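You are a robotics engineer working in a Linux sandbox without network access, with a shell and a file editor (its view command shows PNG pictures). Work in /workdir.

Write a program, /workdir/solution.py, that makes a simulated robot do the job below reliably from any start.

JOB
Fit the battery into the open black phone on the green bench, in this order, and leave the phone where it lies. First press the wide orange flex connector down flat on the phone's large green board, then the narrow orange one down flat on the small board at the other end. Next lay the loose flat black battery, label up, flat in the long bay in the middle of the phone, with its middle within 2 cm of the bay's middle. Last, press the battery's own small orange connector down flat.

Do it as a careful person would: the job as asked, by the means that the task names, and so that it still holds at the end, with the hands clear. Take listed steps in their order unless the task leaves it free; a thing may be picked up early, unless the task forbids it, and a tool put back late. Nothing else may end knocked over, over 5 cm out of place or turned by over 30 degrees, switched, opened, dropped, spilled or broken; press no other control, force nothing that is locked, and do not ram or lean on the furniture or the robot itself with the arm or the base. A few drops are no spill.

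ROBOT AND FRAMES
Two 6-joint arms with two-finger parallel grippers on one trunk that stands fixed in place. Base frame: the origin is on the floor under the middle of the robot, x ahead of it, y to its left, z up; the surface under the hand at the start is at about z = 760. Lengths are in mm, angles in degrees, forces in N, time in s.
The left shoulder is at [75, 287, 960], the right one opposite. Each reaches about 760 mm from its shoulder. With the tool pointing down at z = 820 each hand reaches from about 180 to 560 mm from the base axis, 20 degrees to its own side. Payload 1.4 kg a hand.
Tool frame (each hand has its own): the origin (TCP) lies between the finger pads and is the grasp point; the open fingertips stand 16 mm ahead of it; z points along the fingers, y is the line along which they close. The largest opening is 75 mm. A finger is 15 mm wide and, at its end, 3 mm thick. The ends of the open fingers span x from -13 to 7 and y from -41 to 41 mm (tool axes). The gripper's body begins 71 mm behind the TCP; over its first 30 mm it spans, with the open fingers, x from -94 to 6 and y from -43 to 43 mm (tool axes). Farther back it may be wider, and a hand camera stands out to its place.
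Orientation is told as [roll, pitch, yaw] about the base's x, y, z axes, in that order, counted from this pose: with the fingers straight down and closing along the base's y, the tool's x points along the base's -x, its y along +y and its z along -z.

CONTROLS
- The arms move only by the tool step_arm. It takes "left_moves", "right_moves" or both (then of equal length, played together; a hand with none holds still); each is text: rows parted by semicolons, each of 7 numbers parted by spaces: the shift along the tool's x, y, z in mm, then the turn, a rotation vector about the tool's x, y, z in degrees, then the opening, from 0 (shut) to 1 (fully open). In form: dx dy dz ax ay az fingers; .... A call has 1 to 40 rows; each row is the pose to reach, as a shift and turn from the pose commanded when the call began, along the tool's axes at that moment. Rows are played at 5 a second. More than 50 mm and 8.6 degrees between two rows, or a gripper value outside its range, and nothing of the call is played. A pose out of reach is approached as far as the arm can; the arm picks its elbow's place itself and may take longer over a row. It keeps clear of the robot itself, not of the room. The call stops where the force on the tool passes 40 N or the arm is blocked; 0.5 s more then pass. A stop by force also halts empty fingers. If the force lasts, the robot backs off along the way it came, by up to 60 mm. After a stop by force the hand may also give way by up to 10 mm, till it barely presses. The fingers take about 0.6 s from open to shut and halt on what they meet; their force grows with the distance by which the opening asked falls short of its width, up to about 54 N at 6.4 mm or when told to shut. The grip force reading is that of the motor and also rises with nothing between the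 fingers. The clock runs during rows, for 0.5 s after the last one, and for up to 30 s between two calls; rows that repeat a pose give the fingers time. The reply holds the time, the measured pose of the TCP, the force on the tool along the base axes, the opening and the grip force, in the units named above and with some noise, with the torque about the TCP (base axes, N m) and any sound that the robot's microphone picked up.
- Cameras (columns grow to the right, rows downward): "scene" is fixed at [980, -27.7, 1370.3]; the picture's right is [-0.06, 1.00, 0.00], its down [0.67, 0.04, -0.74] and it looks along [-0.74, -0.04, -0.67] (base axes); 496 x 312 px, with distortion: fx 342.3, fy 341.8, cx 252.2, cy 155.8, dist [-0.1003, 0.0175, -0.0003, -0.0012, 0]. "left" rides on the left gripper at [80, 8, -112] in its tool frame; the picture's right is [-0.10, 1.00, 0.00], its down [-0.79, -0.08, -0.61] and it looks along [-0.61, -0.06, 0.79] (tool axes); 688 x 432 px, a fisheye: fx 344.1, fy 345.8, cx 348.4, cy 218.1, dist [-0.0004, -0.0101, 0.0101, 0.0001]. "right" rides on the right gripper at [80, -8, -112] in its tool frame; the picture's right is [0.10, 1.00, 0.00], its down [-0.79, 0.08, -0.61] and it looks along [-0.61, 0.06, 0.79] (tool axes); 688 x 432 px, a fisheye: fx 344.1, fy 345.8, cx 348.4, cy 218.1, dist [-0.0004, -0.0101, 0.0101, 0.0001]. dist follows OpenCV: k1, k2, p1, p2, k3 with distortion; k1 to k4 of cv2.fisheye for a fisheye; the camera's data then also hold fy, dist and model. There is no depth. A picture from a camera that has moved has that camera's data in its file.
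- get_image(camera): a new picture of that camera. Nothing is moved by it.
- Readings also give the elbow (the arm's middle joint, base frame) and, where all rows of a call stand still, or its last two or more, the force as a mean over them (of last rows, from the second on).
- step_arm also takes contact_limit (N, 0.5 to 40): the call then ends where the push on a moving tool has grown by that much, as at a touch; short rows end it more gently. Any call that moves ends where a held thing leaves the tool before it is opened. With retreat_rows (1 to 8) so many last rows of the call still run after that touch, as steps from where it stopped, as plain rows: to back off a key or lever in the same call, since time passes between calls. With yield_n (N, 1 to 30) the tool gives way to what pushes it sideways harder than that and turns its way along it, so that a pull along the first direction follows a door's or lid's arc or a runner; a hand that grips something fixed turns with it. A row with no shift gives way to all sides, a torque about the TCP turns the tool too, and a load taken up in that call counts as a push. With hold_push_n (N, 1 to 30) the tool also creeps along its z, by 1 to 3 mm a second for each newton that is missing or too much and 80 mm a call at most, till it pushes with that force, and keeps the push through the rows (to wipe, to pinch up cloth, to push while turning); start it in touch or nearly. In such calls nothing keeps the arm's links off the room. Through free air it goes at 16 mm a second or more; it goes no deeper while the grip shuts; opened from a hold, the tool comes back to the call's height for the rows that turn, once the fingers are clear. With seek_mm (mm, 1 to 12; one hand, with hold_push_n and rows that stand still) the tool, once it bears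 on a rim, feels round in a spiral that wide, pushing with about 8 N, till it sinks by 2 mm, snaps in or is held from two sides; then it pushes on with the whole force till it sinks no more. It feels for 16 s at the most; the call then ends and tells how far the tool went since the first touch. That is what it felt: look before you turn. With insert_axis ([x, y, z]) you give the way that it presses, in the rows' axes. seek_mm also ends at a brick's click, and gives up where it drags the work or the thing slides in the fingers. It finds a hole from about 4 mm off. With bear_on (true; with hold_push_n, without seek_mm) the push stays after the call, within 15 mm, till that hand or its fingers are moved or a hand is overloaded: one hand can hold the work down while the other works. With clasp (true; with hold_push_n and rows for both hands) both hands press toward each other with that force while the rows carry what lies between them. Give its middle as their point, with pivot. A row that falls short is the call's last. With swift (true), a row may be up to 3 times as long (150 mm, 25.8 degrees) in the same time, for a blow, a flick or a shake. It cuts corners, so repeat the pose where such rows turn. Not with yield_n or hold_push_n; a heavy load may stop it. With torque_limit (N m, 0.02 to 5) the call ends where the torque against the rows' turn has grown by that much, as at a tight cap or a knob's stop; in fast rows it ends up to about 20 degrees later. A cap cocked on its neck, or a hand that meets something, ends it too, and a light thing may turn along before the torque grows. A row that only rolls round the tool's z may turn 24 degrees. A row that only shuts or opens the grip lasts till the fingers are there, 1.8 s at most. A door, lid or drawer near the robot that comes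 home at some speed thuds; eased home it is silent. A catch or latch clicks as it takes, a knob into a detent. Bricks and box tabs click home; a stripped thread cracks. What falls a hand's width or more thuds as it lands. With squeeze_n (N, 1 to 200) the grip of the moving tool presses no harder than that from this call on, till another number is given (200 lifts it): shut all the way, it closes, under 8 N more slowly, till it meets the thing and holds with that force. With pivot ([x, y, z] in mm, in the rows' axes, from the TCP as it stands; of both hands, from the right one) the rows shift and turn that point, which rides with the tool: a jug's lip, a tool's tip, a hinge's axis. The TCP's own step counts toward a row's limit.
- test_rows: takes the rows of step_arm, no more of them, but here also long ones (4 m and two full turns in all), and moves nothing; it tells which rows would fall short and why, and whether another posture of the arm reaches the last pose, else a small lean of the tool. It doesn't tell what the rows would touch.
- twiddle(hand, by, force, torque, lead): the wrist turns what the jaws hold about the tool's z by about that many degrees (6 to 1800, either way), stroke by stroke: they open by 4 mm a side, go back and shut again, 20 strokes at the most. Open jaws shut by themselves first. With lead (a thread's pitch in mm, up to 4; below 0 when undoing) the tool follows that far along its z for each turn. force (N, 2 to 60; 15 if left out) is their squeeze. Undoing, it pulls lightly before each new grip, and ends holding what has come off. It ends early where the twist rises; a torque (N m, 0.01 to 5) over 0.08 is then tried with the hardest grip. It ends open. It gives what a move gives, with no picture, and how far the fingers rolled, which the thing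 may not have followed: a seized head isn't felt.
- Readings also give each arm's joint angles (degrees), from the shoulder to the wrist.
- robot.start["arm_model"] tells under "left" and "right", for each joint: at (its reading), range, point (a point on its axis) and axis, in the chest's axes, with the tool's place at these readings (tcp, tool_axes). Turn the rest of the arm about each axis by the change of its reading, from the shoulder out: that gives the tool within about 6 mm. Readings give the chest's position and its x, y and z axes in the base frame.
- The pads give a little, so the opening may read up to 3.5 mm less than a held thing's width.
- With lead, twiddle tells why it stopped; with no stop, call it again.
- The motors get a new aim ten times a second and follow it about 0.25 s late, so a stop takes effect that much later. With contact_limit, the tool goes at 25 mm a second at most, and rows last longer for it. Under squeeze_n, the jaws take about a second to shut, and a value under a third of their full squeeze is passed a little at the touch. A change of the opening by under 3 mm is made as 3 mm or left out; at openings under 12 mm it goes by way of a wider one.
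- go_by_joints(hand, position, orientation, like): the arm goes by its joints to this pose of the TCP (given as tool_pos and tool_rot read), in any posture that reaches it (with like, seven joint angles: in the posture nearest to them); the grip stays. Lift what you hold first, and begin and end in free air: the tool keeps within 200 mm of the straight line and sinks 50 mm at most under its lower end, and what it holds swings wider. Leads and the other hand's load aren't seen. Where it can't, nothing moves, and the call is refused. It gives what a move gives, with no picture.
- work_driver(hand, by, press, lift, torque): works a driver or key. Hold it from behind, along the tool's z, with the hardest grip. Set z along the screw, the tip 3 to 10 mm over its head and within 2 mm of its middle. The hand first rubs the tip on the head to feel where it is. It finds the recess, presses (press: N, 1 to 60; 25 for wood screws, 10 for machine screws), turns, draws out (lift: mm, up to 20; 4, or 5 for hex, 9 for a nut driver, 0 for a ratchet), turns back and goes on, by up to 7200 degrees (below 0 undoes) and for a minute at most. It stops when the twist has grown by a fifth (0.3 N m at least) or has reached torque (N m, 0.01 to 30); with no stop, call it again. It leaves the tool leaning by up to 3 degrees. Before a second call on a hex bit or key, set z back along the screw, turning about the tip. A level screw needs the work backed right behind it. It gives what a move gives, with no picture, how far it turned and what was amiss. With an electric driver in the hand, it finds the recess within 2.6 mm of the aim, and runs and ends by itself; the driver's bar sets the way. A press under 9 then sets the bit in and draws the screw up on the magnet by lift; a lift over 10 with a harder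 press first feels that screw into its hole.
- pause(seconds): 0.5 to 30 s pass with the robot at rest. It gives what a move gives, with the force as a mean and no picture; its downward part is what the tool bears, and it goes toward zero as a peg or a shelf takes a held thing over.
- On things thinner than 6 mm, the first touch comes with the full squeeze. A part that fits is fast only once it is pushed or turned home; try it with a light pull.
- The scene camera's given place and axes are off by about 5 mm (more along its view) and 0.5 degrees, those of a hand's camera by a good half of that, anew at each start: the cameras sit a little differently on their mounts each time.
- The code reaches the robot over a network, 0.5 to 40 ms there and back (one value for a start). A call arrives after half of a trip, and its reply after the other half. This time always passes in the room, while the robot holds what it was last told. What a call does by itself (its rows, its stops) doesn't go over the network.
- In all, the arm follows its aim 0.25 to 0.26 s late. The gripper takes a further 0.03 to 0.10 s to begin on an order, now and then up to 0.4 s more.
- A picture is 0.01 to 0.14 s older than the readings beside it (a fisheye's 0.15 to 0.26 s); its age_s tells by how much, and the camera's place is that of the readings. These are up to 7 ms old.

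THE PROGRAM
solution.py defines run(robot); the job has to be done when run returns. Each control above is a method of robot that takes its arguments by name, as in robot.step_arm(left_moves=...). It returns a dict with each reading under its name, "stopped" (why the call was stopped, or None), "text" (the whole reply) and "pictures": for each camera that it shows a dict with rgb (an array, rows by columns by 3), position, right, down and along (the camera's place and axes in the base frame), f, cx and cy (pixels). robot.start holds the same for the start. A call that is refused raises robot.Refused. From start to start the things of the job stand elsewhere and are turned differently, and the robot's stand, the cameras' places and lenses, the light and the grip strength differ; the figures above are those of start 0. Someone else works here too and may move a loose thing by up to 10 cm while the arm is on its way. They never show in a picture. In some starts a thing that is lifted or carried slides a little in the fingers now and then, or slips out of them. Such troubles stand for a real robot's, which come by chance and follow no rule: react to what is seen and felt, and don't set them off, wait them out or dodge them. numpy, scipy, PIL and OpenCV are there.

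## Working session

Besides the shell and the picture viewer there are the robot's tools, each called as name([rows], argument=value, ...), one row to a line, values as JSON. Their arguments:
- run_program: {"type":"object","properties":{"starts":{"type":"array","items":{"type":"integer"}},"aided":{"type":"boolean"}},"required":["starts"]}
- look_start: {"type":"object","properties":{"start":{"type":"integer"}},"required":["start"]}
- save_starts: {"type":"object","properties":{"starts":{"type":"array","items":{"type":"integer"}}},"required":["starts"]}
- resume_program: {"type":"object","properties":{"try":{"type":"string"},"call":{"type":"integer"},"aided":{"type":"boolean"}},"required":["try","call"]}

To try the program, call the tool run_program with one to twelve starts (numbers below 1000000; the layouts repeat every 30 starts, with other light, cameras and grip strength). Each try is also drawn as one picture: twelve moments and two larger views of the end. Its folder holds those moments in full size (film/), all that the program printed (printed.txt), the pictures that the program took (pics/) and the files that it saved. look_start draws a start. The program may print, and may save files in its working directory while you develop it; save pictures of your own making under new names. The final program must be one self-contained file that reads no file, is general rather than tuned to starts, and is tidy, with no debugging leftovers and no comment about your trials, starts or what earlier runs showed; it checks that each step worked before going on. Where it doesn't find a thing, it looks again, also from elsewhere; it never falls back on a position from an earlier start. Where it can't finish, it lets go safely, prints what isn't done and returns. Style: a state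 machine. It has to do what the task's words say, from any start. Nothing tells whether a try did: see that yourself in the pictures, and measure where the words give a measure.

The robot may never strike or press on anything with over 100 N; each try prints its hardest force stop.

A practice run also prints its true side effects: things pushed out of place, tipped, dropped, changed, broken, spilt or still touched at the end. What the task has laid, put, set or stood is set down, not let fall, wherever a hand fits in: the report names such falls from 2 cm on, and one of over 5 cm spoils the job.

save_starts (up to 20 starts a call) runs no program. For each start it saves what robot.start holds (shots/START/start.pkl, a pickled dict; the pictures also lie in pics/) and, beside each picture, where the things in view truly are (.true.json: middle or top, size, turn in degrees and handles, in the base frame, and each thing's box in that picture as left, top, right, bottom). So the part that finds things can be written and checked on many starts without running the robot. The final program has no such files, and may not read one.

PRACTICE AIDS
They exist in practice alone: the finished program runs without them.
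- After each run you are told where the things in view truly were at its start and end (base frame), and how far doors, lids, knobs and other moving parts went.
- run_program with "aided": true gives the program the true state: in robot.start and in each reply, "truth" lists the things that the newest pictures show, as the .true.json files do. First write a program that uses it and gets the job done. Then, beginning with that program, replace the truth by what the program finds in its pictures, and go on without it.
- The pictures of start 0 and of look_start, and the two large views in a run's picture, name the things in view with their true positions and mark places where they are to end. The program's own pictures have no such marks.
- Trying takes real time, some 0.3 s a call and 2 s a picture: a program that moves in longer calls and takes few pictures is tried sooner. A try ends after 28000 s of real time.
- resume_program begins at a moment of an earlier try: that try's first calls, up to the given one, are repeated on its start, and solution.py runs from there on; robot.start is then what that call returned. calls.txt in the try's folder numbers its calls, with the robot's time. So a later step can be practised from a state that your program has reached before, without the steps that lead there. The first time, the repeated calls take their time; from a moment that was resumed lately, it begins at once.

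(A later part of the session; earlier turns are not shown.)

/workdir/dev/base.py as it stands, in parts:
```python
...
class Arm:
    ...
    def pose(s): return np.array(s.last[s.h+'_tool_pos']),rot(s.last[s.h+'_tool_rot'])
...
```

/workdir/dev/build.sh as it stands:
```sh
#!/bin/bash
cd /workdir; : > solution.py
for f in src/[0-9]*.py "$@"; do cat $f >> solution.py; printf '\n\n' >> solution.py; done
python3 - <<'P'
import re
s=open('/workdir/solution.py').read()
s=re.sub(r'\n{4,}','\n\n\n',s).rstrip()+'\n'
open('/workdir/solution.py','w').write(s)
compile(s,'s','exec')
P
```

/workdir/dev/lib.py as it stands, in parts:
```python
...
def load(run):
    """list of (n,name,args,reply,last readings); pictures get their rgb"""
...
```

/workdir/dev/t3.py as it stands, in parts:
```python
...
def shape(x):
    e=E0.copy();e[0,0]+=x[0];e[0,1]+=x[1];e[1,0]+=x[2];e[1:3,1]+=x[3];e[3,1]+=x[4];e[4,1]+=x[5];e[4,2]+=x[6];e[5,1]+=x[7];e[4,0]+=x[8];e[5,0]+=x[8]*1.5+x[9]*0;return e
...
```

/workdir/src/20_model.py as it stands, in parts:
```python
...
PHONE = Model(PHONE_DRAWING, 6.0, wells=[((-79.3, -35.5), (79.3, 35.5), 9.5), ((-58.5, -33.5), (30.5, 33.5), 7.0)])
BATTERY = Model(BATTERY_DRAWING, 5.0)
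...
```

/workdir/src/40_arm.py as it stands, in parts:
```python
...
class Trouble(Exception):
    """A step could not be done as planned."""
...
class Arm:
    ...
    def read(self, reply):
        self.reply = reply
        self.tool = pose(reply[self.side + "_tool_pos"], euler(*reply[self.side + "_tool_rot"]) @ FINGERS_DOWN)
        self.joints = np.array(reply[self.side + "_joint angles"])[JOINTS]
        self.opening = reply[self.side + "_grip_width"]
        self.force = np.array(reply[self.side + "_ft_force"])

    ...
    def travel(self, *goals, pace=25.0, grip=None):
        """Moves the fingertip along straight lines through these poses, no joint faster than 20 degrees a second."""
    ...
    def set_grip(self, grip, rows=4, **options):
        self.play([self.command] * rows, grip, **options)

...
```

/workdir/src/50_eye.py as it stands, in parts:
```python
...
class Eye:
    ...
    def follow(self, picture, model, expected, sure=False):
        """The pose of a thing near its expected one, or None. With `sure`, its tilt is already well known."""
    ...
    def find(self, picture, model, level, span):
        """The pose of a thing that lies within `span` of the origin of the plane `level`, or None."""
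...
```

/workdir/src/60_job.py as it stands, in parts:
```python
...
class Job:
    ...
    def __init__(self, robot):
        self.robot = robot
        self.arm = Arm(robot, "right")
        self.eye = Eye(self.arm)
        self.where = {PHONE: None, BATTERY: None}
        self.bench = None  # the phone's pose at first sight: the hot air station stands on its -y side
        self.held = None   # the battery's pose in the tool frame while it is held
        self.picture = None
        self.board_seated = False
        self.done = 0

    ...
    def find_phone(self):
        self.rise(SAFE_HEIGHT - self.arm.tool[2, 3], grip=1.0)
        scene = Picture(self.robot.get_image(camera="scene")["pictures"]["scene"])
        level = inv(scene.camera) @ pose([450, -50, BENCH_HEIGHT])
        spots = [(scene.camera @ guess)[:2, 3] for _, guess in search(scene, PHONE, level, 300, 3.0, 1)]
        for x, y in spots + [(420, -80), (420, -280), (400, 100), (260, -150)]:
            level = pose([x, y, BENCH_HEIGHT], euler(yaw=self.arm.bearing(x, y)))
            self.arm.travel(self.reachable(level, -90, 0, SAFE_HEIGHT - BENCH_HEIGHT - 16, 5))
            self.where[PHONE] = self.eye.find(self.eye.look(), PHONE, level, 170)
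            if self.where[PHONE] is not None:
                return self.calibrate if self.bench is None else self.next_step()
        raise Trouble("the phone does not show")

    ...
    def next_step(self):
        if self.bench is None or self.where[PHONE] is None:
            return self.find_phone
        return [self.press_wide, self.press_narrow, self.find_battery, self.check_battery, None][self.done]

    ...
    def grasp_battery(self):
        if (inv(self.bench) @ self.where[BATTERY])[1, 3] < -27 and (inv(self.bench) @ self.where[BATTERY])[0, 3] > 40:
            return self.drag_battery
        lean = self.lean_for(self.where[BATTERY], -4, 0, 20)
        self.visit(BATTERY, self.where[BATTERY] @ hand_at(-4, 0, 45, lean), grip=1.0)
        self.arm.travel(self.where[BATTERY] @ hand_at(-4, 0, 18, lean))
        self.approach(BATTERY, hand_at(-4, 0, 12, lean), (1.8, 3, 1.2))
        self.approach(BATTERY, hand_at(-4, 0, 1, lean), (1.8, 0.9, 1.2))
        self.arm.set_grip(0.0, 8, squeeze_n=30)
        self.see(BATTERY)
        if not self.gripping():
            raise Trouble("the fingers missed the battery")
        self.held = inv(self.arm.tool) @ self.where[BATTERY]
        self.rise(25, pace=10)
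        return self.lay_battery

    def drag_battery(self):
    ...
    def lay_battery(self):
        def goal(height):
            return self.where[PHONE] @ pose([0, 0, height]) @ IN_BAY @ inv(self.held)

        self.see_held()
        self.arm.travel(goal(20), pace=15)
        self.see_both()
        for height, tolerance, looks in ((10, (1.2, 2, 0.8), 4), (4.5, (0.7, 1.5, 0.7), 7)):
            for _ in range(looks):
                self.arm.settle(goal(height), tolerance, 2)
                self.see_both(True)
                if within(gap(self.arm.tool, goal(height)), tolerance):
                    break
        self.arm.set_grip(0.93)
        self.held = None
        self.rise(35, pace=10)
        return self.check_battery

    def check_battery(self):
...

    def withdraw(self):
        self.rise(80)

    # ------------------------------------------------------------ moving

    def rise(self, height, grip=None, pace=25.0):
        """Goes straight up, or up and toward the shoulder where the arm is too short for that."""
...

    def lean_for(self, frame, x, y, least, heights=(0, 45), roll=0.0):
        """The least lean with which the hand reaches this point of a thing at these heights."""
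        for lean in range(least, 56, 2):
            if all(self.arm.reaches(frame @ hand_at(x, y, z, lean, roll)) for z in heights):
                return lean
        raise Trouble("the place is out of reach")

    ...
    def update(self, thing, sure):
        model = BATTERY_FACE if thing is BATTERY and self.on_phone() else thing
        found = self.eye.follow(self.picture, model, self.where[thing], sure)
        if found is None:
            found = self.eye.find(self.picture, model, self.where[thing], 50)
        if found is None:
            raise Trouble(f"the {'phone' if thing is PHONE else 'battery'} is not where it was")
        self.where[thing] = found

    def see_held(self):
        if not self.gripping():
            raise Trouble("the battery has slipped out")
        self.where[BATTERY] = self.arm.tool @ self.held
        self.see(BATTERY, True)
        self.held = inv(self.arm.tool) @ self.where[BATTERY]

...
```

```bash
cd /workdir; for s in 14 21; do sed -n '/== grasp_battery/,/== recover/p' runs/019_start$s/trace.txt | head -40 | grep -v 'B tip.*zzz' | cut -c1-125 | tail -14; done; sed -n '/== lay_battery/,$p' runs/019_start17/trace.txt | cut -c1-140
```

```text
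  79 P tip [-22.2   1.3  12.2] lean [ -0.1 -42.7   0.4] sh 0.66 n 157 bay: -3.5 1.3 6.1 0.7 1.4 0.4
  82 B tip [-4.3  0.1  1. ] lean [ -1.  -44.    0.7] sh 0.80 n 114 
  82 P tip [-20.9  -1.3  13.3] lean [ -1. -43.  -0.] sh 0.70 n 141 bay: -2.1 -1.5 7.2 0.0 1.0 -0.6
  85 B tip [-4.3  0.1  1. ] lean [ -1.1 -44.    0.7] sh 0.80 n 114 
  85 P tip [-21.2   0.8  13.5] lean [ -0.5 -43.    0.2] sh 0.71 n 144 bay: -2.4 0.7 7.4 0.4 1.1 -0.0
  88 B tip [-4.3  0.1  1. ] lean [ -1.1 -44.1   0.7] sh 0.81 n 116 
  88 P tip [-19.5   0.3   8.3] lean [ -0.9 -43.4   0.5] sh 0.67 n 199 bay: -0.7 0.2 2.2 0.2 0.7 0.0
  91 B tip [-4.2  0.1  1. ] lean [ -1.1 -44.1   0.7] sh 0.80 n 114 
  91 P tip [-18.6  -0.1   8.8] lean [ -0.8 -43.6   0.5] sh 0.69 n 179 bay: 0.1 -0.1 2.7 0.2 0.6 -0.0
93 == check_battery 1.4 | 1.4 | 54.9 | 462,-70,788 y-136 t16 | 452,-79,795 y-135 t16 open 66.7
  95 find B None
95 == recover 1.4 | 1.5 | 54.8 | 485,-52,809 y-134 t32 | 478,-60,819 y-133 t32 open 67.2
151 == grasp_battery 1.6 | 1.9 | 54.2 | 575,60,853 y-137 t13 | 565,51,859 y-137 t13 open 67.2
151 == recover 1.6 | 1.9 | 54.2 | 575,60,853 y-137 t13 | 565,51,859 y-137 t13 open 67.2
  98 P tip [-20.6   0.7  10.1] lean [  0.6 -44.    0.4] sh 0.66 n 146 bay: -0.4 0.7 3.5 0.4 0.1 0.5
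  101 B tip [-5.7 -0.   1.6] lean [  0.1 -44.1   0.2] sh 0.88 n 127 
  101 P tip [-21.   -1.    9.9] lean [ -0.1 -44.    0.3] sh 0.63 n 147 bay: -0.8 -1.0 3.3 -0.2 0.2 -0.1
  104 B tip [-5.4  0.1  1.5] lean [ -0.  -44.1   0.2] sh 0.88 n 127 
  104 P tip [-22.3   1.5   8.8] lean [  1.  -43.8   0.2] sh 0.63 n 161 bay: -2.4 1.6 2.3 0.8 0.4 0.7
  107 B tip [-5.7 -0.   1.6] lean [  0.1 -44.1   0.2] sh 0.85 n 123 
  107 P tip [-21.6  -0.2   9.2] lean [  0.5 -44.1  -0.2] sh 0.63 n 152 bay: -1.4 -0.2 2.6 0.3 0.0 -0.1
  110 B tip [-5.6  0.   1.5] lean [  0.1 -44.2   0.2] sh 0.84 n 122 
  110 P tip [-21.9   0.1   8.7] lean [  0.5 -44.3  -0.1] sh 0.61 n 137 bay: -1.8 0.1 2.2 0.3 -0.2 0.0
112 == check_battery 1.4 | 1.5 | 54.7 | 430,-31,788 y-136 t16 | 417,-43,795 y-136 t17 open 66.3
  114 find B None
114 == recover 1.5 | 1.6 | 54.7 | 450,-7,806 y-139 t30 | 442,-14,816 y-139 t30 open 67.1
134 == grasp_battery 1.6 | 1.8 | 54.5 | 531,109,855 y-135 t13 | 522,100,862 y-135 t13 open 67.1
134 == recover 1.6 | 1.8 | 54.5 | 531,109,855 y-135 t13 | 522,100,862 y-135 t13 open 67.1
97 == lay_battery 1.4 | 1.4 | 54.9 | 472,-132,766 y-136 t0 | 586,-49,781 y-135 t1 open 62.0
  98 B tip [-5.4  0.2  1.4] lean [  0.1 -26.4  -0.1] sh 0.86 n 190 
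   [99] STOPPED stopped in row 8 (right hand): the held thing left the tool; the commanded pose is now the measured one
99 == recover 1.4 | 1.4 | 54.6 | 472,-132,766 y-136 t0 | 561,-67,768 y-136 t8 open 17.2
101 == find_battery 1.4 | 1.4 | 54.6 | 472,-132,766 y-136 t0 | 561,-67,768 y-136 t8 open 0.0
  104 find B 558.9 -60.8 772.6 1.6 1.5 43.9 sh 0.77 n 196
104 == check_battery 1.4 | 1.4 | 54.6 | 472,-132,766 y-136 t0 | 561,-67,768 y-136 t8 open 74.8
  106 B tip [-107.9   14.3   41.5] lean [  0.2 -17.1  -0.7] sh 0.90 n 134 
  106 P tip [ 7.9 -2.  61.9] lean [ 0.3 -8.9  0.4] sh 0.92 n 516 bay: 123.5 -14.1 0.3 0.1 8.2 1.2
106 == grasp_battery 1.4 | 1.4 | 54.6 | 472,-132,766 y-136 t0 | 561,-67,768 y-136 t8 open 74.8
  108 B tip [-7.2 -3.2 49.6] lean [  0.1 -27.2  -0.1] sh 0.84 n 125 
  112 B tip [ 0.9 -1.3 17.8] lean [ -0.4 -28.8  -0.2] sh 0.82 n 208 
  115 B tip [-2.8  0.  12.8] lean [ -0.2 -27.5   0.7] sh 0.83 n 123 
  118 B tip [-2.8  0.2  4.4] lean [ -0.  -27.6  -0. ] sh 0.87 n 129 
  121 B tip [-4.3  0.9  0.3] lean [  0.  -27.3   0.1] sh 0.87 n 129 
  123 B tip [-2.8  0.1  3.7] lean [ -0.1 -27.6   0.3] sh 0.83 n 124 
124 == lay_battery 1.4 | 1.4 | 54.6 | 472,-132,766 y-136 t0 | 559,-68,788 y-135 t9 open 62.0
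  125 B tip [-2.8  0.1  3.7] lean [ -0.1 -27.6   0.3] sh 0.83 n 124 
  127 B tip [-2.8  0.1  3.8] lean [ -0.  -27.6   0.2] sh 0.84 n 125 
  127 P tip [-18.8   2.8  21. ] lean [  0.1 -27.7  -0.5] sh 0.74 n 215 bay: -1.4 2.7 12.3 0.2 -0.0 -0.7
  130 B tip [-2.9  0.1  3.8] lean [ -0.1 -27.6   0.3] sh 0.81 n 121 
  130 P tip [-18.2   0.3  17. ] lean [ -0.9 -27.7   0.7] sh 0.74 n 224 bay: -0.8 0.2 8.2 -0.8 -0.1 0.1
  133 B tip [-2.9  0.1  3.8] lean [ -0.  -27.6   0.3] sh 0.82 n 122 
  133 P tip [-19.4   1.4  17.3] lean [ -0.1 -27.7   0.4] sh 0.73 n 219 bay: -2.0 1.4 8.5 -0.1 -0.1 0.1
  135 B tip [-2.8  0.1  3.8] lean [ -0.  -27.6   0.3] sh 0.82 n 122 
  135 P tip [-18.1   0.1  17.8] lean [ -0.4 -28.    0.3] sh 0.76 n 228 bay: -0.8 0.0 9.0 -0.4 -0.3 -0.2
  138 B tip [-2.9  0.1  3.8] lean [  0.  -27.7   0.2] sh 0.82 n 122 
  138 P tip [-19.6   1.5  10.6] lean [ -0.1 -27.3   0.7] sh 0.69 n 253 bay: -2.3 1.4 1.8 -0.1 0.3 0.4
  141 B tip [-2.9  0.1  3.8] lean [  0.  -27.6   0.3] sh 0.83 n 123 
  141 P tip [-18.6   0.5  12.7] lean [ -0.2 -27.7   0.3] sh 0.72 n 245 bay: -1.2 0.4 3.9 -0.2 -0.0 -0.1
  144 B tip [-2.9  0.1  3.8] lean [  0.  -27.7   0.3] sh 0.83 n 124 
  144 P tip [-18.1   0.7  12.7] lean [ -0.  -27.8  -0.1] sh 0.70 n 245 bay: -0.6 0.6 3.9 -0.1 -0.1 -0.3
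146 == check_battery 1.4 | 1.4 | 54.4 | 472,-132,766 y-136 t0 | 459,-143,768 y-136 t1 open 70.0
  148 B tip [23.  -3.5 61.7] lean [ 0.5 -8.6  0.9] sh 0.82 n 122 
  148 P tip [ 5.3 -2.4 65.8] lean [ 0.3 -9.6  0.6] sh 0.76 n 264 bay: -2.2 1.0 -1.3 -0.2 -0.9 -0.3
148 == fold_tab 1.4 | 1.4 | 54.4 | 472,-132,766 y-136 t0 | 459,-143,768 y-136 t1 open 75.2
  150 B tip [ 42.5 -21.3  31.3] lean [  0.5 -20.6  -0.2] sh 0.73 n 102 
  153 B tip [ 43.  -22.6  16.4] lean [  0.2 -20.7   0.3] sh 0.72 n 108 
  155 B tip [ 40.9 -22.2  16. ] lean [  0.3 -20.2   0. ] sh 0.71 n 106 
  158 B tip [ 49.5 -23.4  26.8] lean [  0.1 -18.6  -0.1] sh 0.71 n 97 
158 == press_tab 1.4 | 1.5 | 3.7 | 472,-132,766 y-136 t0 | 460,-143,769 y-137 t0 open 0.0
  160 B tip [ 50.9 -22.3  31.8] lean [ -0.5 -20.2  -0.2] sh 0.68 n 90 
  164 B tip [ 52.9 -19.9  12.4] lean [  1.  -20.1   0.3] sh 0.66 n 91 
  166 B tip [ 49.6 -23.4  14.7] lean [ -0.  -20.9  -0.1] sh 0.66 n 94 
  169 B tip [ 51.3 -22.6  14. ] lean [  0.3 -21.4  -0.1] sh 0.66 n 94 
   [170] heard thud [-2.7, 0.2, 0.1]
   [176] heard thud [1.2, 0.4, 0.3]
  177 B tip [ 52.6 -21.8  29.4] lean [ -0.  -18.3   0.6] sh 0.73 n 96 
  angle battery connector -10.0 1.4 | 1.5 | 0.6 | 472,-132,766 y-136 t0 | 461,-143,769 y-138 t0
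177 == withdraw 1.4 | 1.5 | 0.6 | 472,-132,766 y-136 t0 | 461,-143,769 y-138 t0 open 0.0
end 178 1.4 | 1.5 | 0.6 | 472,-132,766 y-136 t0 | 461,-143,769 y-138 t0 4
```

```bash
cd /workdir; python3 - <<'E'
s=open('src/60_job.py').read()
def rep(a,b):
    global s
    assert s.count(a)==1,(a,s.count(a));s=s.replace(a,b)
rep('''        self.picture = None
''','''        self.taken_at = None  # the tool's pose when it took the battery up
        self.lost = None
        self.picture = None
''')
rep('''            if self.where[PHONE] is not None:
''','''            if self.where[PHONE] is not None:
                self.lost = None
''')
rep("if self.bench is None or self.where[PHONE] is None:","if self.bench is None or self.where[PHONE] is None or self.lost is PHONE:")
rep('''        self.held = inv(self.arm.tool) @ self.where[BATTERY]
        self.rise(25, pace=10)''','''        self.held, self.taken_at = inv(self.arm.tool) @ self.where[BATTERY], self.arm.tool
        self.rise(25, pace=10)''')
rep("(4.5, (0.7, 1.5, 0.7), 7)","(5, (0.7, 1.5, 0.7), 7)")
rep('''        self.arm.set_grip(0.93)
        self.held = None
        self.rise(35, pace=10)
        return self.check_battery
''','''        self.let_go()
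        return self.check_battery

    def put_back(self):
        """Sets the battery down where it was taken up."""
        self.arm.travel(pose([0, 0, 25]) @ self.taken_at, pose([0, 0, 2]) @ self.taken_at, pace=10)
        self.let_go()
        return self.next_step()
''')
rep('''            return self.lay_battery
        self.done = min''','''            return self.put_back if self.lost is PHONE else self.lay_battery
        self.done = min''')
rep('''    def withdraw(self):
''','''    def withdraw(self):
        if self.held is not None:
            self.put_back()
''')
rep('''    def lean_for(self''','''    def let_go(self):
        """Opens only a little: any wider, the fingers would wedge inside the phone's rim and lift the phone."""
        self.arm.set_grip(64.8 / 75, 5)
        self.held = None
        self.rise(35, pace=10)

    def lean_for(self''')
a=s.index("        found = self.eye.follow(self.picture, model, self.where[thing], sure)");b=s.index("    def see_held(self):")
s=s[:a]+'''        expected, name = self.where[thing], "phone" if thing is PHONE else "battery"
        found = self.eye.follow(self.picture, model, expected, sure)
        if found is None:
            found = self.eye.find(self.picture, model, expected, 110)
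        self.lost = thing if found is None else None
        if found is None:
            raise Trouble(f"the {name} is not where it was")
        self.where[thing] = found
        if norm(found[:3, 3] - expected[:3, 3]) > 25:
            raise Trouble(f"the {name} has moved")

'''+s[b:]
open('src/60_job.py','w').write(s)
E
dev/build.sh dev/log.py
```

```text
(no output)
```

run_program(starts=[14,21,20,29,28,9], aided=true)

```text
start 14: the program ran to its end; ended at 276 s after 245 calls; force stops 0; side effects: none; picture: runs/020_start14/film.png
truly, at the start (base frame, mm): wide flex connector middle [500.0, -36.0, 770.0], turned to 24.1 degrees (shut 0.0, open 100.0); narrow flex connector middle [432.0, -113.0, 770.0], turned to 22.0 degrees (shut 0.0, open 100.0); phone battery middle [581.0, 113.0, 762.0], turned -135.0 degrees; open black phone middle [473.0, -61.0, 766.0], turned -136.0 degrees; antenna lead middle [286.0, -157.0, 761.0]; charging board middle [417.0, -106.0, 767.0], turned -136.0 degrees; packed screen guard middle [475.0, -59.0, 761.0], turned -136.0 degrees; insulating tape roll middle [376.0, -261.0, 768.0], turned -135.0 degrees; pry stick middle [379.0, -297.0, 762.0], turned -29.0 degrees; main board middle [513.0, -22.0, 768.0], turned -138.0 degrees; screw tray middle [303.0, -310.0, 769.0], turned -135.0 degrees; station power switch middle [627.0, -61.0, 859.0], turned to -11.0 degrees (shut -11.0, open 11.0); air dial middle [619.0, -57.0, 800.0], turned to 135.0 degrees (shut 0.0, open 270.0); cross-head precision screwdriver middle [370.0, -406.0, 767.0], turned -140.0 degrees; opening pick middle [293.0, -405.0, 761.0], turned -135.0 degrees; star precision screwdriver middle [393.0, -434.0, 767.0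], turned -136.0 degrees
truly, at the end (base frame, mm): wide flex connector middle [498.0, -33.0, 768.0], turned to 1.5 degrees (shut 0.0, open 100.0); narrow flex connector middle [428.0, -109.0, 768.0], turned to 1.8 degrees (shut 0.0, open 100.0); phone battery middle [460.0, -72.0, 768.0], turned -138.0 degrees; open black phone middle [470.0, -58.0, 766.0], turned -138.0 degrees; battery connector middle [511.0, -58.0, 774.0], turned to 54.6 degrees (shut 0.0, open 100.0); packed screen guard middle [476.0, -58.0, 761.0], turned -137.0 degrees; charging board middle [413.0, -101.0, 767.0], turned -138.0 degrees; main board middle [511.0, -20.0, 767.0], turned -140.0 degrees; front camera module middle [437.0, -154.0, 762.0], turned -136.0 degrees; station power switch middle [627.0, -61.0, 859.0], turned to -11.0 degrees (shut -11.0, open 11.0); air dial middle [619.0, -57.0, 800.0], turned to 135.0 degrees (shut 0.0, open 270.0); heat dial middle [654.0, -22.0, 800.0], turned to 135.0 degrees (shut 0.0, open 270.0); antenna lead middle [286.0, -157.0, 761.0]; insulating tape roll middle [376.0, -261.0, 768.0], turned -135.0 degrees; pry stick middle [379.0, -297.0, 762.0], turned -29.0 degrees; back cover middle [626.0, -286.0, 761.0], turned -132.0 degrees
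truly, parts that move: wide flex connector turns from 0 (shut) to 100 (open) degrees: 24.1 at the start, 1.2 to 24.1 on the way, 1.5 at the end; narrow flex connector turns from 0 (shut) to 100 (open) degrees: 22 at the start, 0.4 to 22 on the way, 1.8 at the end; station power switch turns from -11 (shut) to 11 (open) degrees: -11 at the start, -11 to -11 on the way, -11 at the end; air dial turns from 0 (shut) to 270 (open) degrees: 135 at the start, 135 to 135 on the way, 135 at the end; spare socket switch turns from -11 (shut) to 11 (open) degrees: -11 at the start, -11 to -11 on the way, -11 at the end; charger socket switch turns from -11 (shut) to 11 (open) degrees: 11 at the start, 11 to 11 on the way, 11 at the end; heat dial turns from 0 (shut) to 270 (open) degrees: 135 at the start, 135 to 135 on the way, 135 at the end; tweezer arm turns from 0 (shut) to 4 (open) degrees: -0 at the start, -0 to -0 on the way, -0 at the end
Giving up at check_battery.
Not done: lay the battery in the bay; press the battery connector.

start 21: the program ran to its end; ended at 288 s after 248 calls; force stops 0; side effects: none; picture: runs/020_start21/film.png
truly, at the start (base frame, mm): wide flex connector middle [465.0, -1.0, 770.0], turned to 24.1 degrees (shut 0.0, open 100.0); narrow flex connector middle [397.0, -78.0, 770.0], turned to 22.0 degrees (shut 0.0, open 100.0); phone battery middle [548.0, 148.0, 762.0], turned -135.0 degrees; open black phone middle [437.0, -25.0, 766.0], turned -136.0 degrees; charging board middle [382.0, -70.0, 767.0], turned -136.0 degrees; antenna lead middle [251.0, -122.0, 761.0]; insulating tape roll middle [341.0, -226.0, 768.0], turned -135.0 degrees; packed screen guard middle [440.0, -23.0, 761.0], turned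 -136.0 degrees; pry stick middle [344.0, -261.0, 762.0], turned -29.0 degrees; screw tray middle [268.0, -274.0, 769.0], turned -135.0 degrees; main board middle [478.0, 14.0, 768.0], turned -138.0 degrees; station power switch middle [591.0, -26.0, 859.0], turned to -11.0 degrees (shut -11.0, open 11.0); air dial middle [584.0, -21.0, 800.0], turned to 135.0 degrees (shut 0.0, open 270.0); USB plug middle [446.0, 293.0, 745.0], turned -47.0 degrees; cross-head precision screwdriver middle [335.0, -370.0, 767.0], turned -140.0 degrees; opening pick middle [257.0, -370.0, 761.0], turned -135.0 degrees
truly, at the end (base frame, mm): wide flex connector middle [467.0, 1.0, 768.0], turned to 1.6 degrees (shut 0.0, open 100.0); narrow flex connector middle [399.0, -77.0, 768.0], turned to 1.7 degrees (shut 0.0, open 100.0); phone battery middle [427.0, -36.0, 768.0], turned -136.0 degrees; open black phone middle [440.0, -24.0, 766.0], turned -136.0 degrees; battery connector middle [480.0, -17.0, 767.0], turned to 4.3 degrees (shut 0.0, open 100.0); station power switch middle [591.0, -26.0, 859.0], turned to -11.0 degrees (shut -11.0, open 11.0); main board middle [480.0, 15.0, 767.0], turned -138.0 degrees; packed screen guard middle [441.0, -23.0, 761.0], turned -136.0 degrees; air dial middle [584.0, -21.0, 800.0], turned to 135.0 degrees (shut 0.0, open 270.0); charging board middle [384.0, -69.0, 767.0], turned -136.0 degrees; heat dial middle [619.0, 14.0, 800.0], turned to 135.0 degrees (shut 0.0, open 270.0); front camera module middle [402.0, -118.0, 762.0], turned -135.0 degrees; hot air station middle [723.0, -70.0, 844.0], turned -135.0 degrees; insulating tape roll middle [341.0, -226.0, 768.0], turned -135.0 degrees; antenna lead middle [251.0, -122.0, 761.0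]; back cover middle [590.0, -251.0, 761.0], turned -132.0 degrees
truly, parts that move: wide flex connector turns from 0 (shut) to 100 (open) degrees: 24.1 at the start, 1.2 to 24.1 on the way, 1.6 at the end; narrow flex connector turns from 0 (shut) to 100 (open) degrees: 22 at the start, 0.3 to 22 on the way, 1.7 at the end; station power switch turns from -11 (shut) to 11 (open) degrees: -11 at the start, -11 to -11 on the way, -11 at the end; air dial turns from 0 (shut) to 270 (open) degrees: 135 at the start, 135 to 135 on the way, 135 at the end; spare socket switch turns from -11 (shut) to 11 (open) degrees: -11 at the start, -11 to -11 on the way, -11 at the end; charger socket switch turns from -11 (shut) to 11 (open) degrees: 11 at the start, 11 to 11 on the way, 11 at the end; heat dial turns from 0 (shut) to 270 (open) degrees: 135 at the start, 135 to 135 on the way, 135 at the end; tweezer arm turns from 0 (shut) to 4 (open) degrees: -0 at the start, -0 to -0 on the way, -0 at the end
The battery is fitted.

start 20: the program ran to its end; ended at 165 s after 135 calls; force stops 0; side effects: none; picture: runs/020_start20/film.png
truly, at the start (base frame, mm): wide flex connector middle [500.0, -36.0, 770.0], turned to 24.1 degrees (shut 0.0, open 100.0); narrow flex connector middle [432.0, -113.0, 770.0], turned to 22.0 degrees (shut 0.0, open 100.0); phone battery middle [603.0, 16.0, 762.0], turned -135.0 degrees; open black phone middle [473.0, -61.0, 766.0], turned -136.0 degrees; insulating tape roll middle [376.0, -261.0, 768.0], turned -135.0 degrees; antenna lead middle [286.0, -157.0, 761.0]; charging board middle [417.0, -106.0, 767.0], turned -136.0 degrees; pry stick middle [379.0, -297.0, 762.0], turned -29.0 degrees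; screw tray middle [303.0, -310.0, 769.0], turned -135.0 degrees; packed screen guard middle [475.0, -59.0, 761.0], turned -136.0 degrees; cross-head precision screwdriver middle [370.0, -406.0, 767.0], turned -140.0 degrees; opening pick middle [293.0, -405.0, 761.0], turned -135.0 degrees; star precision screwdriver middle [393.0, -434.0, 767.0], turned -136.0 degrees; main board middle [513.0, -22.0, 768.0], turned -138.0 degrees; opening pick middle [272.0, -432.0, 761.0], turned -85.0 degrees; USB plug middle [481.0, 258.0, 745.0], turned -47.0 degrees
truly, at the end (base frame, mm): wide flex connector middle [500.0, -36.0, 768.0], turned to 1.4 degrees (shut 0.0, open 100.0); narrow flex connector middle [432.0, -113.0, 768.0], turned to 1.5 degrees (shut 0.0, open 100.0); phone battery middle [461.0, -71.0, 769.0], turned -136.0 degrees; open black phone middle [473.0, -61.0, 766.0], turned -136.0 degrees; battery connector middle [514.0, -52.0, 769.0], turned to -0.0 degrees (shut 0.0, open 100.0); station power switch middle [627.0, -61.0, 859.0], turned to -11.0 degrees (shut -11.0, open 11.0); main board middle [513.0, -22.0, 767.0], turned -139.0 degrees; air dial middle [619.0, -57.0, 800.0], turned to 135.0 degrees (shut 0.0, open 270.0); packed screen guard middle [475.0, -59.0, 761.0], turned -136.0 degrees; heat dial middle [654.0, -22.0, 800.0], turned to 135.0 degrees (shut 0.0, open 270.0); charging board middle [417.0, -106.0, 767.0], turned -136.0 degrees; front camera module middle [438.0, -154.0, 762.0], turned -135.0 degrees; hot air station middle [759.0, -105.0, 844.0], turned -135.0 degrees; insulating tape roll middle [376.0, -261.0, 768.0], turned -135.0 degrees; antenna lead middle [286.0, -157.0, 761.0]; back cover middle [626.0, -286.0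, 761.0], turned -132.0 degrees
truly, parts that move: wide flex connector turns from 0 (shut) to 100 (open) degrees: 24.1 at the start, 1.2 to 24.1 on the way, 1.4 at the end; narrow flex connector turns from 0 (shut) to 100 (open) degrees: 22 at the start, 0.3 to 22 on the way, 1.5 at the end; station power switch turns from -11 (shut) to 11 (open) degrees: -11 at the start, -11 to -11 on the way, -11 at the end; air dial turns from 0 (shut) to 270 (open) degrees: 135 at the start, 135 to 135 on the way, 135 at the end; heat dial turns from 0 (shut) to 270 (open) degrees: 135 at the start, 135 to 135 on the way, 135 at the end; spare socket switch turns from -11 (shut) to 11 (open) degrees: -11 at the start, -11 to -11 on the way, -11 at the end; tweezer arm turns from 0 (shut) to 4 (open) degrees: -0 at the start, -0 to -0 on the way, -0 at the end; battery connector turns from 0 (shut) to 100 (open) degrees: 55 at the start, -0 to 55 on the way, -0 at the end
The battery is fitted.

start 29: the program ran to its end; ended at 169 s after 144 calls; force stops 0; side effects: none; picture: runs/020_start29/film.png
truly, at the start (base frame, mm): wide flex connector middle [465.0, -1.0, 770.0], turned to 24.1 degrees (shut 0.0, open 100.0); narrow flex connector middle [397.0, -78.0, 770.0], turned to 22.0 degrees (shut 0.0, open 100.0); phone battery middle [552.0, 110.0, 762.0], turned -135.0 degrees; open black phone middle [437.0, -25.0, 766.0], turned -136.0 degrees; front camera module middle [402.0, -118.0, 762.0], turned -135.0 degrees; charging board middle [382.0, -70.0, 767.0], turned -136.0 degrees; insulating tape roll middle [341.0, -226.0, 768.0], turned -135.0 degrees; antenna lead middle [251.0, -122.0, 761.0]; pry stick middle [344.0, -261.0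, 762.0], turned -29.0 degrees; packed screen guard middle [440.0, -23.0, 761.0], turned -136.0 degrees; screw tray middle [268.0, -274.0, 769.0], turned -135.0 degrees; main board middle [478.0, 14.0, 768.0], turned -138.0 degrees; cross-head precision screwdriver middle [335.0, -370.0, 767.0], turned -140.0 degrees; air dial middle [584.0, -21.0, 800.0], turned to 135.0 degrees (shut 0.0, open 270.0); star precision screwdriver middle [358.0, -399.0, 767.0], turned -136.0 degrees; back cover middle [590.0, -251.0, 761.0], turned -132.0 degrees
truly, at the end (base frame, mm): wide flex connector middle [465.0, 0.0, 768.0], turned to 1.4 degrees (shut 0.0, open 100.0); narrow flex connector middle [397.0, -78.0, 768.0], turned to 1.5 degrees (shut 0.0, open 100.0); phone battery middle [427.0, -35.0, 769.0], turned -136.0 degrees; open black phone middle [438.0, -25.0, 766.0], turned -136.0 degrees; battery connector middle [479.0, -16.0, 769.0], turned to -0.0 degrees (shut 0.0, open 100.0); station power switch middle [591.0, -26.0, 859.0], turned to -11.0 degrees (shut -11.0, open 11.0); main board middle [478.0, 14.0, 767.0], turned -138.0 degrees; packed screen guard middle [440.0, -23.0, 761.0], turned -136.0 degrees; air dial middle [584.0, -21.0, 800.0], turned to 135.0 degrees (shut 0.0, open 270.0); heat dial middle [619.0, 14.0, 800.0], turned to 135.0 degrees (shut 0.0, open 270.0); charging board middle [382.0, -70.0, 767.0], turned -136.0 degrees; front camera module middle [402.0, -118.0, 762.0], turned -135.0 degrees; hot air station middle [723.0, -70.0, 844.0], turned -135.0 degrees; insulating tape roll middle [341.0, -226.0, 768.0], turned -135.0 degrees; antenna lead middle [251.0, -122.0, 761.0]; back cover middle [590.0, -251.0, 761.0], turned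 -132.0 degrees
truly, parts that move: wide flex connector turns from 0 (shut) to 100 (open) degrees: 24.1 at the start, 1.2 to 24.1 on the way, 1.4 at the end; narrow flex connector turns from 0 (shut) to 100 (open) degrees: 22 at the start, 0.2 to 22 on the way, 1.5 at the end; air dial turns from 0 (shut) to 270 (open) degrees: 135 at the start, 135 to 135 on the way, 135 at the end; heat dial turns from 0 (shut) to 270 (open) degrees: 135 at the start, 135 to 135 on the way, 135 at the end; spare socket switch turns from -11 (shut) to 11 (open) degrees: -11 at the start, -11 to -11 on the way, -11 at the end; station power switch turns from -11 (shut) to 11 (open) degrees: -11 at the start, -11 to -11 on the way, -11 at the end; tweezer arm turns from 0 (shut) to 4 (open) degrees: -0 at the start, -0 to -0 on the way, -0 at the end; battery connector turns from 0 (shut) to 100 (open) degrees: 55 at the start, -0 to 55 on the way, -0 at the end
The battery is fitted.

start 28: the program ran to its end; ended at 179 s after 157 calls; force stops 0; side effects: none; picture: runs/020_start28/film.png
truly, at the start (base frame, mm): wide flex connector middle [429.0, -107.0, 770.0], turned to 24.1 degrees (shut 0.0, open 100.0); narrow flex connector middle [362.0, -184.0, 770.0], turned to 22.0 degrees (shut 0.0, open 100.0); phone battery middle [547.0, -52.0, 762.0], turned -135.0 degrees; open black phone middle [402.0, -131.0, 766.0], turned -136.0 degrees; USB plug middle [410.0, 187.0, 745.0], turned -47.0 degrees; charging board middle [346.0, -176.0, 767.0], turned -136.0 degrees; phone charger middle [442.0, 217.0, 745.0], turned -47.0 degrees; antenna lead middle [215.0, -228.0, 761.0]; front camera module middle [367.0, -225.0, 762.0], turned -135.0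 degrees; main board middle [442.0, -93.0, 768.0], turned -138.0 degrees; packed screen guard middle [404.0, -129.0, 761.0], turned -136.0 degrees; charger socket switch middle [415.0, 266.0, 739.0], turned to 11.0 degrees (shut -11.0, open 11.0); insulating tape roll middle [306.0, -332.0, 768.0], turned -135.0 degrees; spare socket switch middle [400.0, 282.0, 739.0], turned to -11.0 degrees (shut -11.0, open 11.0); pry stick middle [309.0, -367.0, 762.0], turned -29.0 degrees; station power switch middle [556.0, -132.0, 859.0], turned to -11.0 degrees (shut -11.0, open 11.0)
truly, at the end (base frame, mm): wide flex connector middle [431.0, -105.0, 768.0], turned to 1.4 degrees (shut 0.0, open 100.0); narrow flex connector middle [363.0, -183.0, 768.0], turned to 1.5 degrees (shut 0.0, open 100.0); phone battery middle [392.0, -141.0, 769.0], turned -137.0 degrees; open black phone middle [403.0, -130.0, 766.0], turned -136.0 degrees; battery connector middle [445.0, -122.0, 769.0], turned to -0.0 degrees (shut 0.0, open 100.0); station power switch middle [556.0, -132.0, 859.0], turned to -11.0 degrees (shut -11.0, open 11.0); main board middle [444.0, -92.0, 767.0], turned -138.0 degrees; air dial middle [549.0, -127.0, 800.0], turned to 135.0 degrees (shut 0.0, open 270.0); packed screen guard middle [405.0, -129.0, 761.0], turned -136.0 degrees; heat dial middle [584.0, -92.0, 800.0], turned to 135.0 degrees (shut 0.0, open 270.0); charging board middle [348.0, -175.0, 767.0], turned -136.0 degrees; front camera module middle [367.0, -225.0, 762.0], turned -135.0 degrees; hot air station middle [688.0, -176.0, 844.0], turned -135.0 degrees; insulating tape roll middle [306.0, -332.0, 768.0], turned -135.0 degrees; antenna lead middle [215.0, -228.0, 761.0]; back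 cover middle [555.0, -357.0, 761.0], turned -132.0 degrees
truly, parts that move: wide flex connector turns from 0 (shut) to 100 (open) degrees: 24.1 at the start, 1.2 to 24.1 on the way, 1.4 at the end; narrow flex connector turns from 0 (shut) to 100 (open) degrees: 22 at the start, 0.3 to 22 on the way, 1.5 at the end; charger socket switch turns from -11 (shut) to 11 (open) degrees: 11 at the start, 11 to 11 on the way, 11 at the end; spare socket switch turns from -11 (shut) to 11 (open) degrees: -11 at the start, -11 to -11 on the way, -11 at the end; station power switch turns from -11 (shut) to 11 (open) degrees: -11 at the start, -11 to -11 on the way, -11 at the end; air dial turns from 0 (shut) to 270 (open) degrees: 135 at the start, 135 to 135 on the way, 135 at the end; tweezer arm turns from 0 (shut) to 4 (open) degrees: -0 at the start, -0 to -0 on the way, -0 at the end; heat dial turns from 0 (shut) to 270 (open) degrees: 135 at the start, 135 to 135 on the way, 135 at the end
The battery is fitted.

start 9: the program ran to its end; ended at 154 s after 130 calls; force stops 0; side effects: none; picture: runs/020_start9/film.png
truly, at the start (base frame, mm): wide flex connector middle [500.0, -107.0, 770.0], turned to 24.1 degrees (shut 0.0, open 100.0); narrow flex connector middle [432.0, -184.0, 770.0], turned to 22.0 degrees (shut 0.0, open 100.0); phone battery middle [597.0, -41.0, 762.0], turned -135.0 degrees; open black phone middle [473.0, -131.0, 766.0], turned -136.0 degrees; insulating tape roll middle [376.0, -332.0, 768.0], turned -135.0 degrees; front camera module middle [438.0, -225.0, 762.0], turned -135.0 degrees; pry stick middle [379.0, -367.0, 762.0], turned -29.0 degrees; antenna lead middle [286.0, -228.0, 761.0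]; charging board middle [417.0, -176.0, 767.0], turned -136.0 degrees; screw tray middle [303.0, -380.0, 769.0], turned -135.0 degrees; cross-head precision screwdriver middle [370.0, -476.0, 767.0], turned -140.0 degrees; packed screen guard middle [475.0, -129.0, 761.0], turned -136.0 degrees; star precision screwdriver middle [393.0, -505.0, 767.0], turned -136.0 degrees; opening pick middle [293.0, -476.0, 761.0], turned -135.0 degrees; USB plug middle [481.0, 187.0, 745.0], turned -47.0 degrees; main board middle [513.0, -93.0, 768.0], turned -138.0 degrees
truly, at the end (base frame, mm): wide flex connector middle [502.0, -106.0, 768.0], turned to 1.4 degrees (shut 0.0, open 100.0); narrow flex connector middle [434.0, -184.0, 768.0], turned to 1.5 degrees (shut 0.0, open 100.0); phone battery middle [463.0, -141.0, 769.0], turned -136.0 degrees; open black phone middle [474.0, -131.0, 766.0], turned -136.0 degrees; battery connector middle [516.0, -123.0, 769.0], turned to -0.0 degrees (shut 0.0, open 100.0); station power switch middle [627.0, -132.0, 859.0], turned to -11.0 degrees (shut -11.0, open 11.0); main board middle [515.0, -92.0, 767.0], turned -138.0 degrees; air dial middle [619.0, -127.0, 800.0], turned to 135.0 degrees (shut 0.0, open 270.0); packed screen guard middle [476.0, -129.0, 761.0], turned -136.0 degrees; charging board middle [419.0, -176.0, 767.0], turned -136.0 degrees; heat dial middle [654.0, -92.0, 800.0], turned to 135.0 degrees (shut 0.0, open 270.0); front camera module middle [438.0, -225.0, 762.0], turned -135.0 degrees; hot air station middle [759.0, -176.0, 844.0], turned -135.0 degrees; insulating tape roll middle [376.0, -332.0, 768.0], turned -135.0 degrees; antenna lead middle [286.0, -228.0, 761.0]; back cover middle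 [626.0, -357.0, 761.0], turned -132.0 degrees
truly, parts that move: wide flex connector turns from 0 (shut) to 100 (open) degrees: 24.1 at the start, 1.2 to 24.1 on the way, 1.4 at the end; narrow flex connector turns from 0 (shut) to 100 (open) degrees: 22 at the start, 0.3 to 22 on the way, 1.5 at the end; tweezer arm turns from 0 (shut) to 4 (open) degrees: -0 at the start, -0 to -0 on the way, -0 at the end; station power switch turns from -11 (shut) to 11 (open) degrees: -11 at the start, -11 to -11 on the way, -11 at the end; air dial turns from 0 (shut) to 270 (open) degrees: 135 at the start, 135 to 135 on the way, 135 at the end; heat dial turns from 0 (shut) to 270 (open) degrees: 135 at the start, 135 to 135 on the way, 135 at the end; spare socket switch turns from -11 (shut) to 11 (open) degrees: -11 at the start, -11 to -11 on the way, -11 at the end; battery connector turns from 0 (shut) to 100 (open) degrees: 55 at the start, -0 to 55 on the way, -0 at the end
The battery is fitted.
```

```bash
cd /workdir; for s in 14 21; do echo "#$s"; sed -n '/== grasp_battery/,$p' runs/020_start$s/trace.txt | grep -E '==|bay:|heard|STOP' | cut -c1-118 | sed 's/lean \[[^]]*\] //' | head -32; done
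```

```text
#14
63 == grasp_battery 1.3 | 1.3 | 55.0 | 473,-61,766 y-136 t0 | 581,113,762 y-135 t0 open 74.9
73 == lay_battery 1.3 | 1.3 | 55.0 | 473,-61,766 y-136 t0 | 576,110,776 y-135 t2 open 62.2
  76 P tip [-21.2   0.   19.5] sh 0.86 n 173 bay: -2.2 -0.2 13.3 0.1 0.2 -1.6
  79 P tip [-22.6   2.7  11.4] sh 0.68 n 170 bay: -4.1 2.6 5.1 0.4 1.6 0.3
  82 P tip [-20.    0.2  13.5] sh 0.81 n 148 bay: -1.5 0.1 7.2 0.2 0.9 -0.0
  85 P tip [-20.    0.1  13.8] sh 0.76 n 141 bay: -1.7 -0.0 7.6 0.2 0.9 0.1
  88 P tip [-20.2   1.2  13.8] sh 0.80 n 152 bay: -1.6 1.1 7.6 0.7 1.0 -0.1
  91 P tip [-19.2   1.9   8.4] sh 0.65 n 174 bay: -0.5 1.8 2.1 0.6 0.7 0.5
  94 P tip [-20.6  -0.3   9.6] sh 0.67 n 179 bay: -1.9 -0.4 3.3 0.0 1.0 -0.1
  96 P tip [-19.4   0.1  10.3] sh 0.65 n 147 bay: -1.0 -0.1 4.1 0.0 0.8 0.3
  99 P tip [-19.6   0.3  10. ] sh 0.70 n 163 bay: -1.4 0.1 3.9 -0.0 0.6 0.1
  102 P tip [-20.1   0.7   9.6] sh 0.67 n 161 bay: -1.7 0.6 3.4 0.1 0.6 -0.0
  105 P tip [-20.   -1.    9.5] sh 0.68 n 171 bay: -1.5 -1.1 3.3 -0.2 0.6 -0.2
  108 P tip [-19.4   1.1   9.9] sh 0.72 n 164 bay: -0.8 0.9 3.7 0.2 0.4 -0.1
110 == check_battery 1.4 | 1.4 | 54.8 | 469,-59,766 y-138 t0 | 459,-74,768 y-138 t1 open 65.0
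  112 P tip [ 6.9 -6.3 66.1] sh 0.76 n 254 bay: -1.9 -4.1 -1.4 -0.2 -1.3 -0.7
112 == nudge_battery 1.4 | 1.4 | 54.8 | 469,-59,766 y-138 t0 | 459,-74,768 y-138 t1 open 74.9
126 == check_battery 1.4 | 1.5 | 54.8 | 469,-59,766 y-138 t0 | 459,-74,768 y-138 t1 open 0.0
  128 P tip [10.6 -1.5 61.1] sh 0.76 n 246 bay: -1.5 -4.1 -2.1 0.5 -1.5 -0.7
128 == nudge_battery 1.4 | 1.5 | 54.8 | 469,-59,766 y-138 t0 | 459,-74,768 y-138 t1 open 74.9
152 == check_battery 1.5 | 1.6 | 54.7 | 469,-59,766 y-138 t0 | 459,-74,768 y-138 t1 open 0.0
  154 P tip [ 8.8  0.6 57.3] sh 0.75 n 252 bay: -1.6 -4.2 -1.8 0.6 -1.2 -0.6
154 == nudge_battery 1.5 | 1.6 | 54.7 | 469,-59,766 y-138 t0 | 459,-74,768 y-138 t1 open 74.9
172 == check_battery 1.5 | 1.7 | 54.7 | 469,-59,766 y-138 t0 | 459,-73,768 y-138 t1 open 0.0
  174 P tip [ 9.4 -1.5 62.2] sh 0.76 n 253 bay: -1.5 -4.1 -1.8 0.5 -1.2 -0.6
174 == nudge_battery 1.5 | 1.7 | 54.7 | 469,-59,766 y-138 t0 | 459,-73,768 y-138 t1 open 74.4
190 == check_battery 1.5 | 1.7 | 54.7 | 469,-59,766 y-138 t0 | 459,-73,768 y-138 t1 open 0.0
  192 P tip [ 9.3 -0.7 60.8] sh 0.76 n 254 bay: -1.6 -4.2 -1.8 0.7 -1.4 -0.6
192 == nudge_battery 1.5 | 1.7 | 54.7 | 469,-59,766 y-138 t0 | 459,-73,768 y-138 t1 open 74.9
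209 == check_battery 1.5 | 1.7 | 54.6 | 470,-58,766 y-138 t0 | 459,-73,768 y-138 t1 open 0.0
  211 P tip [10.9 -1.1 61. ] sh 0.74 n 245 bay: -2.1 -4.2 -1.4 0.4 -1.5 -0.5
211 == nudge_battery 1.5 | 1.7 | 54.6 | 470,-58,766 y-138 t0 | 459,-73,768 y-138 t1 open 74.6
#21
63 == grasp_battery 1.4 | 1.3 | 55.0 | 438,-25,766 y-136 t0 | 548,148,762 y-135 t0 open 74.9
80 == lay_battery 1.4 | 1.3 | 55.0 | 438,-25,766 y-136 t0 | 543,146,779 y-135 t2 open 62.0
  83 P tip [-24.1   1.4  20.7] sh 0.82 n 160 bay: -4.8 1.6 13.9 1.1 0.1 1.2
  86 P tip [-20.7   0.3  14. ] sh 0.70 n 133 bay: -1.5 0.3 7.2 -0.2 0.6 0.5
  89 P tip [-20.9  -0.1  15. ] sh 0.60 n 123 bay: -2.0 -0.2 8.2 0.1 0.7 0.0
  92 P tip [-19.3   0.6  16.2] sh 0.74 n 127 bay: -0.1 0.6 9.5 0.3 -0.7 0.1
  95 P tip [-21.   -0.3  12.1] sh 0.64 n 130 bay: -1.9 -0.4 5.4 -0.2 0.4 0.1
  98 P tip [-22.1  -0.   11.3] sh 0.66 n 140 bay: -3.2 -0.0 4.6 -0.2 0.5 0.4
  101 P tip [-20.7   0.1  12.3] sh 0.70 n 135 bay: -1.5 0.1 5.6 0.1 -0.0 -0.3
  104 P tip [-21.3   0.1  11.8] sh 0.68 n 133 bay: -2.2 0.1 5.0 0.0 0.0 -0.1
  107 P tip [-20.9   0.1  11.9] sh 0.69 n 130 bay: -1.9 0.1 5.2 -0.0 -0.2 -0.0
  110 P tip [-21.4   0.2  11.5] sh 0.69 n 129 bay: -2.2 0.2 4.8 -0.1 -0.3 -0.1
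  113 P tip [-20.2  -0.2  12.3] sh 0.78 n 129 bay: -1.2 -0.2 5.6 -0.2 -0.6 -0.1
115 == check_battery 1.4 | 1.4 | 54.7 | 438,-25,766 y-136 t0 | 424,-38,769 y-136 t2 open 65.1
  117 P tip [ 4.8  2.3 64.5] sh 0.74 n 286 bay: -3.8 -0.0 -0.7 -0.9 -0.2 -0.2
117 == nudge_battery 1.4 | 1.4 | 54.7 | 438,-25,766 y-136 t0 | 424,-38,769 y-136 t2 open 74.9
134 == check_battery 1.5 | 1.4 | 54.7 | 438,-25,766 y-136 t0 | 424,-38,769 y-136 t2 open 0.0
  136 P tip [ 9.2  0.7 60.1] sh 0.71 n 273 bay: -3.8 0.1 -0.7 -1.0 -0.3 -0.1
136 == nudge_battery 1.5 | 1.4 | 54.7 | 438,-25,766 y-136 t0 | 424,-38,769 y-136 t2 open 74.9
151 == check_battery 1.5 | 1.5 | 54.7 | 438,-25,766 y-136 t0 | 424,-38,769 y-136 t2 open 0.0
  153 P tip [ 9.5 -3.1 61. ] sh 0.64 n 245 bay: -3.8 -0.0 -0.5 -0.7 -0.3 -0.3
153 == nudge_battery 1.5 | 1.5 | 54.7 | 438,-25,766 y-136 t0 | 424,-38,769 y-136 t2 open 74.9
170 == check_battery 1.5 | 1.6 | 54.6 | 438,-25,766 y-136 t0 | 425,-38,768 y-136 t1 open 0.0
  172 P tip [ 9.5  1.1 60.1] sh 0.74 n 280 bay: -3.1 -0.1 -0.9 -1.1 -0.9 -0.2
172 == nudge_battery 1.5 | 1.6 | 54.6 | 438,-25,766 y-136 t0 | 425,-38,768 y-136 t1 open 74.9
186 == check_battery 1.6 | 1.6 | 54.6 | 439,-24,766 y-136 t0 | 425,-37,768 y-136 t1 open 0.0
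  188 P tip [ 7.4 -1.3 57.4] sh 0.69 n 267 bay: -3.1 -0.1 -1.1 -0.8 -1.0 -0.2
188 == nudge_battery 1.6 | 1.6 | 54.6 | 439,-24,766 y-136 t0 | 425,-37,768 y-136 t1 open 74.9
209 == check_battery 1.6 | 1.7 | 54.5 | 439,-24,766 y-136 t0 | 426,-37,768 y-136 t1 open 0.0
  211 P tip [ 9.4  0.7 57.8] sh 0.73 n 279 bay: -2.8 -0.1 -1.3 -1.0 -1.2 -0.2
211 == fold_tab 1.6 | 1.7 | 54.5 | 439,-24,766 y-136 t0 | 426,-37,768 y-136 t1 open 74.5
222 == press_tab 1.6 | 1.7 | 4.3 | 439,-24,766 y-136 t0 | 427,-37,768 y-136 t1 open 0.0
```

```bash
cd /workdir; python3 -c "
import cv2;im=cv2.imread('runs/020_start21/film.png');print(im.shape);h=im.shape[0];cv2.imwrite('dev/a.png',im[int(h*.58):])"; python3 -c "
import json;d=json.load(open('/workdir/shots/21/pics/000_right.true.json'));print({k:v for k,v in d.items() if k!='things'});print([ {k:v for k,v in t.items() if k!='box'} for t in d['things'] if t['name'] in('open black phone','main board','charging board','wide flex connector','narrow flex connector','packed screen guard')])"
```

```text
(1000, 1280, 3)
{'time_s': 0.0}
[{'name': 'wide flex connector', 'centre': [465.0, -1.0, 770.0], 'handles': [[467.0, 1.0, 772.0]], 'moves': 'turns', 'axis': [0.69, -0.72, 0.0], 'pivot': [460.0, -4.0, 767.0], 'now': 24.1, 'shut_open': [0.0, 100.0]}, {'name': 'narrow flex connector', 'centre': [397.0, -78.0, 770.0], 'handles': [[396.0, -79.0, 771.0]], 'moves': 'turns', 'axis': [-0.69, 0.72, 0.0], 'pivot': [394.0, -67.0, 767.0], 'now': 22.0, 'shut_open': [0.0, 100.0]}, {'name': 'open black phone', 'centre': [437.0, -25.0, 766.0], 'size': [164.0, 76.0, 9.0], 'yaw': -136.0, 'tilt': 0, 'foot_top_z': [761.0, 770.0]}, {'name': 'charging board', 'centre': [382.0, -70.0, 767.0], 'size': [16.0, 52.0, 3.0], 'yaw': -136.0, 'tilt': 0, 'foot_top_z': [765.0, 768.0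]}, {'name': 'packed screen guard', 'centre': [440.0, -23.0, 761.0], 'size': [178.0, 100.0, 1.0], 'yaw': -136.0, 'tilt': 0, 'foot_top_z': [760.0, 761.0]}, {'name': 'main board', 'centre': [478.0, 14.0, 768.0], 'size': [45.0, 69.0, 3.0], 'yaw': -138.0, 'tilt': 0, 'foot_top_z': [766.0, 770.0]}]
```

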